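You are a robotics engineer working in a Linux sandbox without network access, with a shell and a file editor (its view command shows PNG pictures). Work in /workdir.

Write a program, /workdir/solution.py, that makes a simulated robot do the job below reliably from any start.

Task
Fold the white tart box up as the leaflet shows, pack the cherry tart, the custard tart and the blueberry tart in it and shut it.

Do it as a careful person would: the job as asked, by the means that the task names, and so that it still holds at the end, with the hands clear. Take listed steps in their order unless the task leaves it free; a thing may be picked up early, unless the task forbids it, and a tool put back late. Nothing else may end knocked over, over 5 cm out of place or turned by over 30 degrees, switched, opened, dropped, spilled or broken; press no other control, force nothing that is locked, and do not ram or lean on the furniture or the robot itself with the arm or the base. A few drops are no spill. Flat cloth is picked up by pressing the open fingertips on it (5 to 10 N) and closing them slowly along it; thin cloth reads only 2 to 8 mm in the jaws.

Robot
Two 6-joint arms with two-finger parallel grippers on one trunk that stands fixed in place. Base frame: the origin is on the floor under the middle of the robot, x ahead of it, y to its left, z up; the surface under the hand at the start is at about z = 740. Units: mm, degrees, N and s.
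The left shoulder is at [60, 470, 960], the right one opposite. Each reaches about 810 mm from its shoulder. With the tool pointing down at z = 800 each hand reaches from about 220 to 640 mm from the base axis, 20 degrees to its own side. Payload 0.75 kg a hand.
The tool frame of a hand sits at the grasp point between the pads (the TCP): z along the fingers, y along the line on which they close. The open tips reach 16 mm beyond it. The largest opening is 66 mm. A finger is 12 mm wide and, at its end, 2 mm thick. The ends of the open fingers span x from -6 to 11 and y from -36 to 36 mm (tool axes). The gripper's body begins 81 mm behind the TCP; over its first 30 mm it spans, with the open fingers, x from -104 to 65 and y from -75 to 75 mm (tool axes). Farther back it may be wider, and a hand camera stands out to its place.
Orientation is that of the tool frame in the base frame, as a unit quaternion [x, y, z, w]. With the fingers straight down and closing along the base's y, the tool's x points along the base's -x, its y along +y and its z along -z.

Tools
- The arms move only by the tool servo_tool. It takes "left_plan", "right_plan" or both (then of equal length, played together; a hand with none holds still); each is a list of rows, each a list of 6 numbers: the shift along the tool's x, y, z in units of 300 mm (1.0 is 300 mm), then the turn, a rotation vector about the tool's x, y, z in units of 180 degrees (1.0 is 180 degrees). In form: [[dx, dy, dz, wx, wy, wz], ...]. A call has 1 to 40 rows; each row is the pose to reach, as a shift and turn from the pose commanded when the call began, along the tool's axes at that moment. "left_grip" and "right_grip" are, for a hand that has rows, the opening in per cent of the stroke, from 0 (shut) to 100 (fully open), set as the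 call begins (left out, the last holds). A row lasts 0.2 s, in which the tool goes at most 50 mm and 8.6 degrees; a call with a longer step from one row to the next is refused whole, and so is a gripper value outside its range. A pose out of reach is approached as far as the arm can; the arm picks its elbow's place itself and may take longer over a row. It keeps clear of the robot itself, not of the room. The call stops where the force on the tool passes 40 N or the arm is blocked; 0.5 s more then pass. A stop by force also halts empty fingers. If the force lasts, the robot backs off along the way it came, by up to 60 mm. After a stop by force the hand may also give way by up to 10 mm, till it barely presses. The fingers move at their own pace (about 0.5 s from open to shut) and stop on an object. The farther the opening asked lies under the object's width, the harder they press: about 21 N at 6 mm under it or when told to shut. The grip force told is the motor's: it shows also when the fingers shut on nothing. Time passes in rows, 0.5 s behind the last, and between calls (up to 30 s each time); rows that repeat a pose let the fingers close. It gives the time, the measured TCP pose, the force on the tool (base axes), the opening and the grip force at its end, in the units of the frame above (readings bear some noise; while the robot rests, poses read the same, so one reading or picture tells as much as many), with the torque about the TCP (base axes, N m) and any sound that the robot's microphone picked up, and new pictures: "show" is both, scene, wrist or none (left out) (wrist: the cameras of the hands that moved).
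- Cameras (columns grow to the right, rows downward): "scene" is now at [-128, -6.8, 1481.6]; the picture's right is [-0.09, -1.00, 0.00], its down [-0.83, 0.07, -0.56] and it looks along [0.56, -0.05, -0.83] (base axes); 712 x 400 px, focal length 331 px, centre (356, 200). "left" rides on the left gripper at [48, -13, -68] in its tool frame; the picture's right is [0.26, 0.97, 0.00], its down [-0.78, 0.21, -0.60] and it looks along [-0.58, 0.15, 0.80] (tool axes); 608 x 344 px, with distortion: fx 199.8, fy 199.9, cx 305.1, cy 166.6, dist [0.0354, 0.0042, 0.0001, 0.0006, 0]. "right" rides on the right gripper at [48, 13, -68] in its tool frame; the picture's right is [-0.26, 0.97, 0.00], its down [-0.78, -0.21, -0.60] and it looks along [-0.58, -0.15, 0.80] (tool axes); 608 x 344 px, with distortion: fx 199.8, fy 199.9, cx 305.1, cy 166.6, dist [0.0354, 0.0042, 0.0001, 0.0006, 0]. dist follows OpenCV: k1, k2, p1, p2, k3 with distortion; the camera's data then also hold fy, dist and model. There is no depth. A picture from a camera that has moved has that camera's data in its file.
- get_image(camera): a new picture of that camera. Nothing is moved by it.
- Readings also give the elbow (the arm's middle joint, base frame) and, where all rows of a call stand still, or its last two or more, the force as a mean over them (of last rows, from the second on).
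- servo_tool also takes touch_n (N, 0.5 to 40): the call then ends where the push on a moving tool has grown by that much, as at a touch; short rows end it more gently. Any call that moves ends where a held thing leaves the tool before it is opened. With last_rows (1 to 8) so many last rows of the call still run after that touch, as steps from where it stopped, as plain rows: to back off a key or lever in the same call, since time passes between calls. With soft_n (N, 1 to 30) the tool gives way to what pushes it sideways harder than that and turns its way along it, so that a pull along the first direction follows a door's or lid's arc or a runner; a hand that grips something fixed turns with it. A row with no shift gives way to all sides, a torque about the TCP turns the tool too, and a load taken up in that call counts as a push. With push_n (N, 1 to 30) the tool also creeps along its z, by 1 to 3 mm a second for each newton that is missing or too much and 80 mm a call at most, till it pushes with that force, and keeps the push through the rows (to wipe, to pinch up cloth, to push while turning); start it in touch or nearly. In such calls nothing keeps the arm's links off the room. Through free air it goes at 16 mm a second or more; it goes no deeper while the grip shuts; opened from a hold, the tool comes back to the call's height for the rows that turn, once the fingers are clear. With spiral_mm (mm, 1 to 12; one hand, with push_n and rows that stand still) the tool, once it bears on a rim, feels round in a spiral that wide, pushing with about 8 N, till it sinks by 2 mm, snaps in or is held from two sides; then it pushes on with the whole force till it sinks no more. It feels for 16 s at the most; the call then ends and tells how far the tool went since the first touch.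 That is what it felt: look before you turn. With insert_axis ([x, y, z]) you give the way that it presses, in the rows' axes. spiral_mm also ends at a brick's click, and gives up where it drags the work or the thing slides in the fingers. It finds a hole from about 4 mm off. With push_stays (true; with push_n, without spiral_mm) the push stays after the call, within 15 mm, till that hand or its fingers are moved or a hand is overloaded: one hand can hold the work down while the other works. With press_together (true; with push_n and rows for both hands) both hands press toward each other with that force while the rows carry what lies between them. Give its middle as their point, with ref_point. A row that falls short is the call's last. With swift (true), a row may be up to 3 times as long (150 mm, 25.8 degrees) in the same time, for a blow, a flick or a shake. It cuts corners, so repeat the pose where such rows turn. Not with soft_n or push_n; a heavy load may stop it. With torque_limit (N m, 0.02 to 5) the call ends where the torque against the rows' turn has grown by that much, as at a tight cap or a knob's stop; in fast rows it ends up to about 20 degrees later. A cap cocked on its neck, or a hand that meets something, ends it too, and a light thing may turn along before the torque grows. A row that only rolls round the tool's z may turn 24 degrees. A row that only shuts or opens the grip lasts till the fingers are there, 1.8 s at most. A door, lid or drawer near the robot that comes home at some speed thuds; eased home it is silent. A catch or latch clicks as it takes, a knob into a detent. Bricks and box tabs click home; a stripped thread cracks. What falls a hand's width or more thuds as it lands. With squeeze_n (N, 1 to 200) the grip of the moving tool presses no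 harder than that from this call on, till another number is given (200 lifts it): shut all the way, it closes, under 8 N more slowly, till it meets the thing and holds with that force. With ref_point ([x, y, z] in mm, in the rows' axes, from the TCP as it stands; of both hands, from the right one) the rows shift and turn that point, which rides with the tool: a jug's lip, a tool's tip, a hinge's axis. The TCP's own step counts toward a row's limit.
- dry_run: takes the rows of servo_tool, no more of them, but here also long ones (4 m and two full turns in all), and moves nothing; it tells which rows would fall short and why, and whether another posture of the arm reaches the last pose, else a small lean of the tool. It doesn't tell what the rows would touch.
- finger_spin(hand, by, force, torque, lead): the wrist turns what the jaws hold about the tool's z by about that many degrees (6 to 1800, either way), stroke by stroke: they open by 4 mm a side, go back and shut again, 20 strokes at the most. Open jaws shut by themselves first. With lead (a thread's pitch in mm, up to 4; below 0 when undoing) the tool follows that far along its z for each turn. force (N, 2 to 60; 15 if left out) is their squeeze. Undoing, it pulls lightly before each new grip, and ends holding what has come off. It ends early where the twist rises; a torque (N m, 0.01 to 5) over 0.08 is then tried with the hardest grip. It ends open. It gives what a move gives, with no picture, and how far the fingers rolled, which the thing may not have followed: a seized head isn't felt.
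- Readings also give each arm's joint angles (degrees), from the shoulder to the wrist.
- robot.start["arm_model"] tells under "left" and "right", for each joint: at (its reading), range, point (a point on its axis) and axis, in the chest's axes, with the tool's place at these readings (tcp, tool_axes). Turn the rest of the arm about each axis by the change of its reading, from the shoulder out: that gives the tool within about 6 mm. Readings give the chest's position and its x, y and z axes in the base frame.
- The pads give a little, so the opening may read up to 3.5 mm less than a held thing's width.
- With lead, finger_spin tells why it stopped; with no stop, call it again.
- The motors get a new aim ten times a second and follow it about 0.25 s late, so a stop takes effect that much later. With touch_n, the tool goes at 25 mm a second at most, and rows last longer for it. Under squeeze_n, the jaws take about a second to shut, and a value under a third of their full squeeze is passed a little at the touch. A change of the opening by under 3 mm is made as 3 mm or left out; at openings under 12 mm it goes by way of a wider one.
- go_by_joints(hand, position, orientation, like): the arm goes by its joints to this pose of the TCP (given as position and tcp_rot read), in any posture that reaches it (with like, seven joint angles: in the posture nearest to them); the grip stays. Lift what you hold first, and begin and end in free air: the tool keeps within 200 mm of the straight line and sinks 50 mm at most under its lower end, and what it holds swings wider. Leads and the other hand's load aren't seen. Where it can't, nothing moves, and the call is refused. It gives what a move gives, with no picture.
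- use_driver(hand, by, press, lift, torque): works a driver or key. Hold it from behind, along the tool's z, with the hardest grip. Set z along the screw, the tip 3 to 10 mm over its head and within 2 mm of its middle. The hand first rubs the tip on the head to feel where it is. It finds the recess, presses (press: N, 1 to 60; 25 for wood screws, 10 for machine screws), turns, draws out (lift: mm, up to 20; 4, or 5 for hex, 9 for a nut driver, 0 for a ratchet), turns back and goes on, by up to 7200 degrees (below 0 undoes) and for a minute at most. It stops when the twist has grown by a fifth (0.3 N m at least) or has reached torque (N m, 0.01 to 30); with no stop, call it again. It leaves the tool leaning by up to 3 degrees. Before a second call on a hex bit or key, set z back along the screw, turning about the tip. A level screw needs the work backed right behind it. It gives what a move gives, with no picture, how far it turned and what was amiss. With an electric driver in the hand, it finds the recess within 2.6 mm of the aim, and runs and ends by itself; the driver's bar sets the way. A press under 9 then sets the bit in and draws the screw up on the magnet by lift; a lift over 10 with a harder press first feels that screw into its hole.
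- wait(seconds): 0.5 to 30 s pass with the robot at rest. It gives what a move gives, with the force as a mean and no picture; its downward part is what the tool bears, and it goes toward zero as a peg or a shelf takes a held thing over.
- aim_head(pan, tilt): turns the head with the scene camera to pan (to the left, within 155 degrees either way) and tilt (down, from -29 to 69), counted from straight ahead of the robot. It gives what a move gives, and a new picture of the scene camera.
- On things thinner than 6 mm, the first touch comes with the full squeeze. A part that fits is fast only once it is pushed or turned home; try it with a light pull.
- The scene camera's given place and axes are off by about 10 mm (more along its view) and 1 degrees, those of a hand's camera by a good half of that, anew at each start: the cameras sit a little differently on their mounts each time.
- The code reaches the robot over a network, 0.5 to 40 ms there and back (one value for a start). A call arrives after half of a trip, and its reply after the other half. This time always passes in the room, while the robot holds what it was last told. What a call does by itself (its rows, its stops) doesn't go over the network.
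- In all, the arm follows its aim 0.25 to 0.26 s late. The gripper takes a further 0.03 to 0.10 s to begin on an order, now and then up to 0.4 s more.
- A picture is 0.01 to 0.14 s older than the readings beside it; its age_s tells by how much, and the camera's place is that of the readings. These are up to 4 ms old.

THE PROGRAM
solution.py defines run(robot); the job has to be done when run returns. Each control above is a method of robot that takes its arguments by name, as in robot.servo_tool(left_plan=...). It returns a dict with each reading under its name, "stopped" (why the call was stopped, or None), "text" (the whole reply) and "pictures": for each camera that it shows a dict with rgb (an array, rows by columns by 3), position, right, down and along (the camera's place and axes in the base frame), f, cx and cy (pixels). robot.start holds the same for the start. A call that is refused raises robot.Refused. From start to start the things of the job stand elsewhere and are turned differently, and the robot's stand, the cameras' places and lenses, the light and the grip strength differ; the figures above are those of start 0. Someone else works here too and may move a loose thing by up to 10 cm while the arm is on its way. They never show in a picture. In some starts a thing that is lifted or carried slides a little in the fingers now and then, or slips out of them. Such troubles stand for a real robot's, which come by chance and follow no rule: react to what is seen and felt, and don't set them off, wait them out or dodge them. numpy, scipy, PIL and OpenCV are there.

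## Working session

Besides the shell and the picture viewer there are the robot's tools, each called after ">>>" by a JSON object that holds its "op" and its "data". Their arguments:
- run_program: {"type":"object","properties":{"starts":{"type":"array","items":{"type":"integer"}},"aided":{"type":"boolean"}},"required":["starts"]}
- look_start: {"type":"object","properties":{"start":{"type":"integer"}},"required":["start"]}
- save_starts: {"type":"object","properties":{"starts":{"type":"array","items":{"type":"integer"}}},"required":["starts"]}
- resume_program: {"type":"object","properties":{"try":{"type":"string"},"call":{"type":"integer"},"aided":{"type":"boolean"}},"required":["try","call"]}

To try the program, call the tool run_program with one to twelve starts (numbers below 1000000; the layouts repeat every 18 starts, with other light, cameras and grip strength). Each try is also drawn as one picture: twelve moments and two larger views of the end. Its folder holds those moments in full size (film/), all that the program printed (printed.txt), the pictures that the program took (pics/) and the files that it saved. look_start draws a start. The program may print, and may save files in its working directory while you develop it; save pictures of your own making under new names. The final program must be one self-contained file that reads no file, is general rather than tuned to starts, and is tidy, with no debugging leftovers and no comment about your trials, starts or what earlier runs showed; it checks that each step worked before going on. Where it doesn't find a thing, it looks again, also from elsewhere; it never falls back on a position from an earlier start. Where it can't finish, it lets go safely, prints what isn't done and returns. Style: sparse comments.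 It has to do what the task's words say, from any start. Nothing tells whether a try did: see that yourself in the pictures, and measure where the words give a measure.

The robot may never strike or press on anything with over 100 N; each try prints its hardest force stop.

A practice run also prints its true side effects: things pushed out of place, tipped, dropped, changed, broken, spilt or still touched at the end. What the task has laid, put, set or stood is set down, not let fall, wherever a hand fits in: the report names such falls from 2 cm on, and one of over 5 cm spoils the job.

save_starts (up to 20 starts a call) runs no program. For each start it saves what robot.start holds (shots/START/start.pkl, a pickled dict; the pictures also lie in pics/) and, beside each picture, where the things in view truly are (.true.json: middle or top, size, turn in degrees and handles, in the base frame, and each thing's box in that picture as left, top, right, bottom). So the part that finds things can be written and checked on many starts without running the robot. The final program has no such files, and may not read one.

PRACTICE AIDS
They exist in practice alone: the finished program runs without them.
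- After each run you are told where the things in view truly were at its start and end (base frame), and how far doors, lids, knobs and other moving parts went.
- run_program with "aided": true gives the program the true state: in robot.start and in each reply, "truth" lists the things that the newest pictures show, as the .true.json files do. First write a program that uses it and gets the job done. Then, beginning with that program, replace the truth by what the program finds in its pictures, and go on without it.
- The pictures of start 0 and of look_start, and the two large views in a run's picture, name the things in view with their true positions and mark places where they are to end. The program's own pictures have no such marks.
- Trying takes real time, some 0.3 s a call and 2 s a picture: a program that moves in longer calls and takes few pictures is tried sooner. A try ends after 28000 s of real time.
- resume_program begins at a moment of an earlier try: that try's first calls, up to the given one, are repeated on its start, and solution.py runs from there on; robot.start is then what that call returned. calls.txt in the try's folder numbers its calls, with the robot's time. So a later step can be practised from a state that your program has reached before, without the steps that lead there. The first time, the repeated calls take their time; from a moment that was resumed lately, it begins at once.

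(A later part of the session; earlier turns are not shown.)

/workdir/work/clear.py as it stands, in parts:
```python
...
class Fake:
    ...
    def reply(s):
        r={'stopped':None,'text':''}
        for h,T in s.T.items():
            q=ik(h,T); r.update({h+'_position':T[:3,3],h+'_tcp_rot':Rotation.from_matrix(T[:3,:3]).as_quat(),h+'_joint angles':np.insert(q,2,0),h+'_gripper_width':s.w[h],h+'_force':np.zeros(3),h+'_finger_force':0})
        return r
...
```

View /workdir/work/a.png

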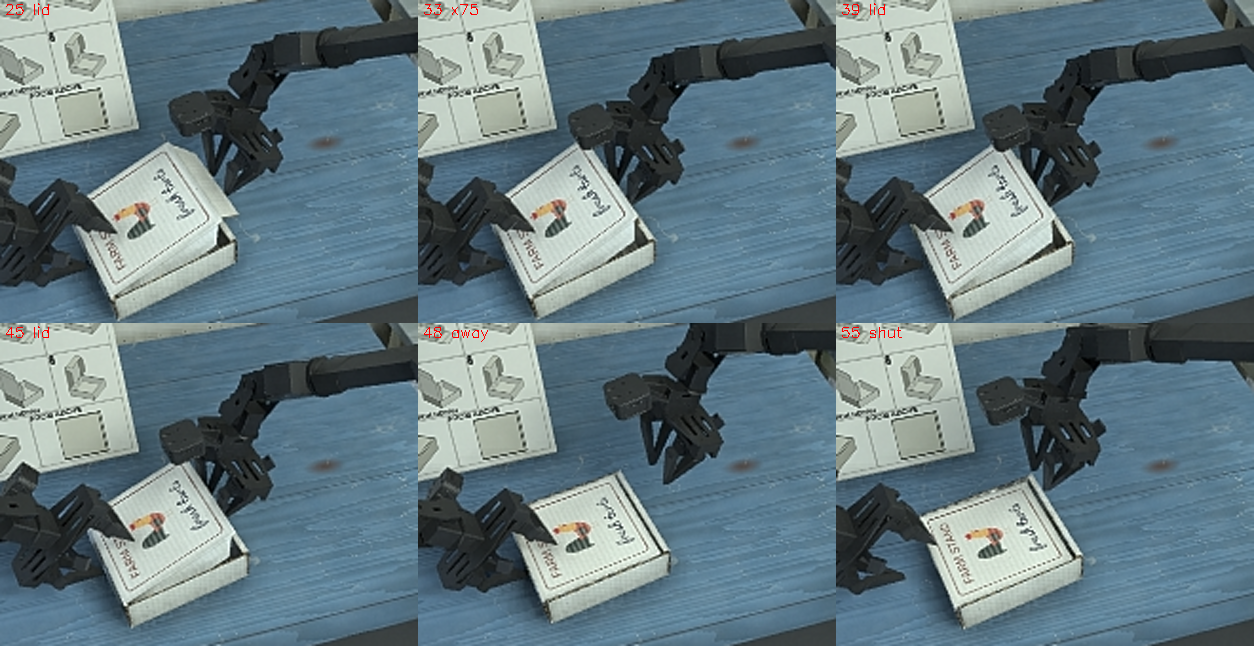

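```bash
cd /workdir
cat work/map.py; python3 work/map.py; ls -la work/*.png | head
```

```text
import pickle,json,glob,sys,numpy as np,cv2
exec(open('work/lib1.py').read()); exec(open('work/vis1.py').read())
S=.28; ims=[]
xs=np.arange(1000,-50,-1/S); ys=np.arange(800,-650,-1/S)
G=np.stack([*np.meshgrid(xs,ys,indexing='ij'),np.full((len(xs),len(ys)),740.)],-1)
px=lambda p:(int((800-p[1])*S),int((1000-p[0])*S))
for k in map(int,sys.argv[1:]):
    st=pickle.load(open(f'shots/{k}/start.pkl','rb')); p=st['pictures']['scene']
    u=proj(p,campose(p),G).astype(np.float32)
    im=cv2.remap(p['rgb'][:,:,::-1],u[...,0],u[...,1],cv2.INTER_LINEAR)
    T={t['name']:t for f in glob.glob(f'shots/{k}/pics/*.true.json') for t in (lambda j:j if isinstance(j,list) else j.get('things'))(json.load(open(f)))}
    L=LAY[k%18]
    for n,t in T.items():
        if n.endswith('tart'): cv2.circle(im,px(t['centre']),int(27*S),(255,0,255),1)
    B=pose(rz(rad(L[2])),[L[0],L[1],740]); o=tf(B,np.c_[outline(),np.zeros(len(outline()))])
    cv2.polylines(im,[np.array([px(q) for q in o])],True,(0,0,255),1)
    B=pose(rz(rad(-75)),[430,40,740]); o=tf(B,np.c_[outline(),np.zeros(len(outline()))]); cv2.polylines(im,[np.array([px(q) for q in o])],True,(0,255,255),1)
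    for h in SIGN: cv2.circle(im,px(shoulder(h)),int(600*S),(0,255,0),1)
    cv2.line(im,px((185,605)),px((185,-605)),(255,255,255),1); cv2.putText(im,str(k),(5,20),0,.7,(0,0,255),2)
    ims.append(im)
ims+=[ims[0]*0]*(-len(ims)%3)
cv2.imwrite('work/a.png',np.vstack([np.hstack(ims[j:j+3]) for j in range(0,len(ims),3)]))
-rw-r--r-- 1 agent agent 1250117 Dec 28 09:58 work/a.png
-rw-r--r-- 1 agent agent 1565549 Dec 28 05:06 work/b.png
-rw-r--r-- 1 agent agent 1347843 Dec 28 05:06 work/c.png
-rw-r--r-- 1 agent agent 2648255 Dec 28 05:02 work/m0.png
-rw-r--r-- 1 agent agent 2540121 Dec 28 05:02 work/m1.png
-rw-r--r-- 1 agent agent 2736245 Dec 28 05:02 work/m2.png
-rw-r--r-- 1 agent agent 1011057 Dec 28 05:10 work/rect.pngTraceback (most recent call last):
  File "/workdir/work/map.py", line 21, in <module>
    ims+=[ims[0]*0]*(-len(ims)%3)
          ~~~^^^
IndexError: list index out of range
```

```bash
cd /workdir; ls; ls src work; wc -l src/*
```

```text
pics
runs
shots
solution.py
src
start0
work
src:
a_base.py
b_box.py
d_job.py
dev.py
s.py
x1.py

work:
a.png
b.png
c.png
clear.py
e1.py
fake.py
fit5.pkl
fit5b.pkl
geo.py
kin.py
lib0.py
lib1.py
m0.png
m1.png
m2.png
map.py
mk.sh
rect.png
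show.py
t1.py
t2.py
t3.py
t4.py
t5.py
t6.py
t7.py
tr.py
vis0.py
vis1.py
zoom.py
  379 src/a_base.py
   77 src/b_box.py
  440 src/d_job.py
   40 src/dev.py
    4 src/s.py
   63 src/x1.py
 1003 total
```

```bash
cd /workdir; cat src/a_base.py
```

```text
import cv2
import numpy as np
from scipy.ndimage import map_coordinates
from scipy.spatial.transform import Rotation

rad, deg, norm = np.radians, np.degrees, np.linalg.norm
TABLE = 740.
SIGN = {'left': -1, 'right': 1}
OTHER = {'left': 'right', 'right': 'left'}
TIP = np.array([2.5, 0, 15.5])


class Failed(Exception):
    pass


# ---------------------------------------------------------------- poses

def unit(v):
    return np.asarray(v, float) / norm(v)


def cos(a):
    return np.cos(rad(a))


def sin(a):
    return np.sin(rad(a))


def rx(a):
    return np.array([[1, 0, 0], [0, cos(a), -sin(a)], [0, sin(a), cos(a)]])


def ry(a):
    return np.array([[cos(a), 0, sin(a)], [0, 1, 0], [-sin(a), 0, cos(a)]])


def rz(a):
    return np.array([[cos(a), -sin(a), 0], [sin(a), cos(a), 0], [0, 0, 1]])


def rotv(v):
    return cv2.Rodrigues(rad(np.asarray(v, float)))[0]


def logr(R):
    return deg(Rotation.from_matrix(R).as_rotvec())


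def pose(R=np.eye(3), p=(0, 0, 0)):
    T = np.eye(4)
    T[:3, :3], T[:3, 3] = R, p
    return T


def shift(*d):
    return pose(p=d)


def inv(T):
    return pose(T[:3, :3].T, -T[:3, :3].T @ T[:3, 3])


def tf(T, P):
    return np.asarray(P, float) @ T[:3, :3].T + T[:3, 3]


def place(R, p, at=TIP):
    """The pose with orientation R whose point `at` lies at p."""
    return pose(R, np.asarray(p, float) - R @ np.asarray(at, float))


def blend(A, B, t, at=TIP):
    R = A[:3, :3] @ rotv(logr(A[:3, :3].T @ B[:3, :3]) * t)
    return place(R, tf(A, at) * (1 - t) + tf(B, at) * t, at)


def apart(A, B, at=TIP):
    return norm(tf(A, at) - tf(B, at)), norm(logr(A[:3, :3].T @ B[:3, :3]))


def flat_pose(x, y, yaw):
    return pose(rz(yaw), [x, y, TABLE])


def yaw_of(T):
    return deg(np.arctan2(T[1, 0], T[0, 0]))


def wrap(a):
    return (a + 180) % 360 - 180


DOWN = ry(180)


# ---------------------------------------------------------------- arms

Q_MIN = np.array([-175, -104, 2, -175, -105, -175])
Q_MAX = np.array([175, 70, 178, 175, 126, 175])
STIFFNESS = np.array([.75, 3.5, 3.6, .8, 1.9, .2])  # N m per degree


def shoulder(hand):
    return np.array([60, -470. * SIGN[hand], 960])


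def chain(hand, q):
    """Tool pose, and a point and the axis of each joint."""
    s, p0 = SIGN[hand], shoulder(hand)
    R1 = rz(s * q[0])
    R2 = R1 @ ry(q[1])
    R3 = R2 @ ry(q[2])
    R4 = R3 @ rz(s * q[3])
    R5 = R4 @ ry(q[4])
    R6 = R5 @ rz(s * q[5])
    p1 = p0 + R2 @ [59.55, 0, 300]
    p2 = p1 + R3[:, 2] * 300
    axes = np.array([[0, 0, s], R1[:, 1], R2[:, 1], s * R3[:, 2], R4[:, 1], s * R5[:, 2]])
    return pose(R6, p2 + R6[:, 2] * 199.8), np.array([p0, p0, p1, p2, p2, p2]), axes


def fk(hand, q):
    return chain(hand, q)[0]


def ik(hand, T):
    s = SIGN[hand]
    w = T[:3, 3] - T[:3, 2] * 199.8 - shoulder(hand)
    upper, kink = np.hypot(59.55, 300), np.arctan2(59.55, 300)
    c = (w @ w - upper ** 2 - 300 ** 2) / (600 * upper)
    if abs(c) > 1:
        return None
    bend = np.arccos(c)
    rise = np.arctan2(np.hypot(w[0], w[1]), w[2]) - np.arctan2(300 * np.sin(bend), upper + 300 * c)
    q1, q2, q3 = deg([np.arctan2(w[1], w[0]), rise - kink, bend + kink])
    M = (rz(q1) @ ry(q2 + q3)).T @ T[:3, :3]
    q4, q5, q6 = deg([np.arctan2(M[1, 2], M[0, 2]), np.arccos(np.clip(M[2, 2], -1, 1)),
                      np.arctan2(M[2, 1], -M[2, 0])])
    return np.array([s * q1, q2, q3, s * q4, q5, s * q6])


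def joint_margin(hand, T):
    q = ik(hand, T)
    return -99 if q is None else min((q - Q_MIN).min(), (Q_MAX - q).min())


def gravity_torque(hand, q):
    T, P, A = chain(hand, q)
    masses = ((P[0] + P[2]) / 2, .8, 1), ((P[2] + P[3]) / 2, .8, 2), (tf(T, [-8, 0, -130]), .9, 5)
    return sum(m * (np.arange(6) <= last) * (A * np.cross(p - P, [0, 0, -.00981])).sum(1)
               for p, m, last in masses)


def read_pose(reply, hand):
    return pose(Rotation.from_quat(reply[hand + '_tcp_rot']).as_matrix(), reply[hand + '_position'])


class Arm:
    """One arm: where it truly is, and what to command so that it gets to a goal."""

    def __init__(self, hand):
        self.hand = hand
        self.cal = np.zeros(18)  # joint offsets, sag per N m, camera mount
        # A joint trails its command by a constant, by its weight, and by friction.
        self.lag = np.c_[np.zeros(6), [0, .05, 0, 0, 0, 0], [.15, .5, .45, .15, .4, .25], [0, .04, .04, 0, 0, 0]]
        spread = ([.05, 0, .1, 0], [.2, .05, .2, .03], [.2, .08, .2, .05], [.1, .3, .1, 0], [.1, .3, .2, 0],
                  [.1, 0, .1, 0])
        self.lag_cov = np.array([np.diag(np.square(s)) for s in spread])
        self.sense = np.zeros(6)
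        self.load, self.press, self.trim = np.zeros(6), 0, 0
        self.command = self.goal = None

    def read(self, reply):
        self.q = np.delete(reply[self.hand + '_joint angles'], 2).astype(float)
        told = read_pose(reply, self.hand)
        for _ in range(2):
            T, P, A = chain(self.hand, self.q)
            J = np.r_[np.cross(A, T[:3, 3] - P).T, A.T * 100]
            miss = np.r_[told[:3, 3] - T[:3, 3], 100 * rad(logr(told[:3, :3] @ T[:3, :3].T))]
            self.q += deg(np.linalg.solve(J.T @ J + np.eye(6) * 100, J.T @ miss))
        self.width, self.grip_force = reply[self.hand + '_gripper_width'], reply[self.hand + '_finger_force']
        self.force = np.array(reply.get(self.hand + '_mean force', reply[self.hand + '_force']))

    def error(self, q, cal=None):
        cal = self.cal if cal is None else cal
        return cal[:6] + cal[6:12] * gravity_torque(self.hand, q)

    @property
    def pose(self):
        return fk(self.hand, self.q + self.error(self.q))

    def solve(self, T):
        q = ik(self.hand, T)
        if q is None:
            raise Failed('a pose is out of reach')
        return q - self.error(q)

    def lag_terms(self, q):
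        G = gravity_torque(self.hand, q)
        return np.c_[np.ones(6), G, -self.sense, -self.sense * abs(G)]

    def give(self, q, load):
        """How far the joints yield to a force (load[:3]) exerted at a tool point (load[3:])."""
        T, P, A = chain(self.hand, q)
        return np.cross(A, tf(T, load[3:]) - P) @ load[:3] / 1000 / STIFFNESS

    def downward(self, q, strain):
        """The downward force that a strain of the joints amounts to."""
        T, P, A = chain(self.hand, q)
        J = np.r_[np.cross(A, T[:3, 3] - P).T / 1000, A.T * .1]
        return -np.linalg.solve(J @ J.T + np.eye(6) * 1e-4, J @ (strain * STIFFNESS))[2]

    def commands(self, path, load, free):
        """Poses to command along a path, and the joints that end up sliding."""
        pressing = load[:3].any()
        loaded = pressing or self.load[:3].any()
        last = self.q if free else self.solve(self.goal)
        run, out = np.zeros(6), []
        for i, T in enumerate(path):
            q = self.solve(T)
            step, last, t = q - last, q, (i + 1) / len(path)
            self.sense = np.clip(self.sense * (.5 if pressing else .8) + step / (.1 if loaded else .07), -1, 1)
            run = np.where(run * step > 0, run + step, step)
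            lag = self.lag_terms(q) * self.lag
            give = self.give(q, self.load) * (1 - t) + self.give(q, load) * t
            if pressing:
                # What is added against friction must neither lift the hand off nor trip the force stop.
                press, added = self.downward(q, give), -self.downward(q, lag[:, 2:].sum(1))
                excess = added - np.clip(added, -.15 * press, max(0, min(.25 * press, 27 - press)))
                give += self.give(q, np.r_[0, 0, excess, load[3:]])
            out.append(fk(self.hand, q - lag.sum(1) + give))
        self.goal, self.load = path[-1], load
        lesson = abs(run) > .6, self.lag_terms(q), q - lag.sum(1)
        if not pressing:
            # Left on, what is added against friction would make the joints creep past the goal.
            out += [out[-1], fk(self.hand, q - lag[:, :2].sum(1))]
            self.sense = np.zeros(6)
        return out, lesson

    def learn(self, sliding, terms, commanded):
        seen = self.q - commanded
        for j in np.flatnonzero(sliding):
            P, h = self.lag_cov[j], terms[j]
            gain = P @ h / (h @ P @ h + .01)
            self.lag[j] += gain * np.clip(seen[j] - h @ self.lag[j], -.6, .6)
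            P += np.diag([.0005, 0, .0005, 0]) - np.outer(gain, h @ P)


class Stopped(Failed):
    pass


def divide(start, path, step, turn, at=TIP, least=1):
    out = []
    for T in path:
        far, angle = apart(start, T, at)
        n = int(max(least, np.ceil(far / step - 1e-6), np.ceil(angle / turn - 1e-6)))
        out += [blend(start, T, (i + 1) / n, at) for i in range(n)]
        start = T
    return out


class Mover:
    def __init__(self, robot):
        self.robot = robot
        self.arm = {hand: Arm(hand) for hand in SIGN}
        self.take(robot.start)

    def take(self, reply):
        self.reply = reply
        for arm in self.arm.values():
            arm.read(reply)
        return reply

    def anchor(self, hand):
        """Make the commanded pose known by commanding the present one."""
        arm = self.arm[hand]
        T = fk(hand, arm.q)
        self.take(self.robot.go_by_joints(hand=hand, position=T[:3, 3].tolist(),
                                          orientation=Rotation.from_matrix(T[:3, :3]).as_quat().tolist(),
                                          like=np.insert(arm.q, 2, 0).tolist()))
        arm.command, arm.goal, arm.load = T, arm.pose, np.zeros(6)

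    def go(self, hand, *path, step=25, turn=6, rows=1, hold=0, free=True, grip=None, press=None, at=TIP,
           push=(0, 0), carrying=False, **options):
        """Lead the hand through true poses; press is a downward force at the tool point `at`."""
        arm = self.arm[hand]
        if press and arm.press:
            felt = norm(arm.force)
            arm.trim = .8 * arm.trim + np.clip(felt, .85 * arm.press, 30) - felt
            arm.trim = np.clip(arm.trim, -.6 * press, .3 * press)
        elif press is not None:
            arm.trim = 0
        if press is not None:
            arm.press = press
        load = arm.load if press is None else np.r_[push, -press - arm.trim, at]
        free = free and not load[:3].any() and not arm.load[:3].any()
        if press:
            rows = max(rows, int(abs(arm.solve(path[-1]) - arm.solve(arm.goal)).max() / 5 / len(path)))
        commands, lesson = arm.commands(divide(arm.goal, path, step, turn, least=rows), load, free)
        plan = divide(arm.command, commands, 48, 8.3, at=(0, 0, 0)) + commands[-1:] * hold
        if grip is not None:
            options[hand + '_grip'] = float(np.clip(grip / .66, 0, 100))
        while plan:
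            part, plan = plan[:40], plan[40:]
            steps = [inv(arm.command) @ T for T in part]
            options[hand + '_plan'] = [(D[:3, 3] / 300).tolist() + (logr(D[:3, :3]) / 180).tolist() for D in steps]
            reply = self.take(self.robot.servo_tool(**options))
            arm.command = read_pose(reply, hand) if reply['stopped'] else part[-1]
            if reply['stopped']:
                other = self.arm[OTHER[hand]]
                other.command = read_pose(reply, other.hand)
                if other.press:
                    self.go(other.hand, other.goal)
            if 'left the tool' in (reply['stopped'] or '') and not carrying:
                nearest = np.argmin([sum(apart(arm.command, T)) for T in part])
                plan = divide(arm.command, part[nearest:] + plan, 48, 8.3, at=(0, 0, 0))
            elif reply['stopped'] or 'out of reach' in reply['text']:
                arm.command, arm.goal, arm.load, arm.press = read_pose(reply, hand), arm.pose, np.zeros(6), 0
                raise Stopped('the %s hand was stopped (%s)' % (hand, reply['stopped'] or 'out of reach'))
        if free and norm(arm.force) < 4:
            arm.learn(*lesson)

    def miss(self, hand, at=TIP):
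        arm = self.arm[hand]
        return tf(arm.pose, at) - tf(arm.goal, at)

    def settle(self, hand, tolerance=.8):
        for _ in range(3):
            if norm(self.miss(hand)) > tolerance:
                self.go(hand, self.arm[hand].goal)

    def insist(self, hand, at=TIP, limit=12, tolerance=1.):
        """Push on until a tool point is where it should be, against what resists it."""
        arm = self.arm[hand]
        goal, extra = arm.goal, np.zeros(3)
        for _ in range(4):
            miss = tf(goal, at) - tf(arm.pose, at)
            if norm(miss) < tolerance or norm(extra) > limit - .1:
                break
            extra += miss
            extra *= min(1, limit / norm(extra))
            self.go(hand, shift(*extra) @ goal, free=False, rows=2)

    def rise(self, hand, height, **options):
        T = self.arm[hand].goal
        self.go(hand, shift(0, 0, max(0, TABLE + height - tf(T, TIP)[2])) @ T, **options)


# ---------------------------------------------------------------- clearance

def hand_blocks(hand, width):
    """The gripper as blocks (low corner, high corner) in the tool frame."""
    w, y = width / 2, 13 * SIGN[hand]
    blocks = [[(-37, -75, -108), (17, 75, -78)], [(-40, -35, -215), (30, 35, -108)],
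              [(17, y - 22, -110), (65, y + 22, -66)], [(-118, -25, -145), (-37, 25, -95)]]
    for back, front, half, thick in ((0, 15.5, 7, 5), (-16, 0, 13, 11), (-36, -16, 20, 18), (-78, -36, 28, 26)):
        blocks += [[(-half, w, back), (half, w + thick, front)], [(-half, -w - thick, back), (half, -w, front)]]
    return np.array(blocks, float)


GRID = np.stack(np.meshgrid(*[[0, .5, 1]] * 3), -1).reshape(-1, 1, 3)
DECK = np.array([[(-400, -605, 0), (185, 605, 833)]], float)


def block_points(blocks):
    return (blocks[:, 0] + GRID * (blocks[:, 1] - blocks[:, 0])).reshape(-1, 3)


def block_gap(blocks, points):
    outside = np.maximum(blocks[:, None, 0] - points, points - blocks[:, None, 1])
    return (norm(np.maximum(outside, 0), axis=-1) + np.minimum(outside.max(-1), 0)).min()


def forearm(hand, T):
    _, P, _ = chain(hand, ik(hand, T))
    return np.linspace(P[2], P[3], 8)
```

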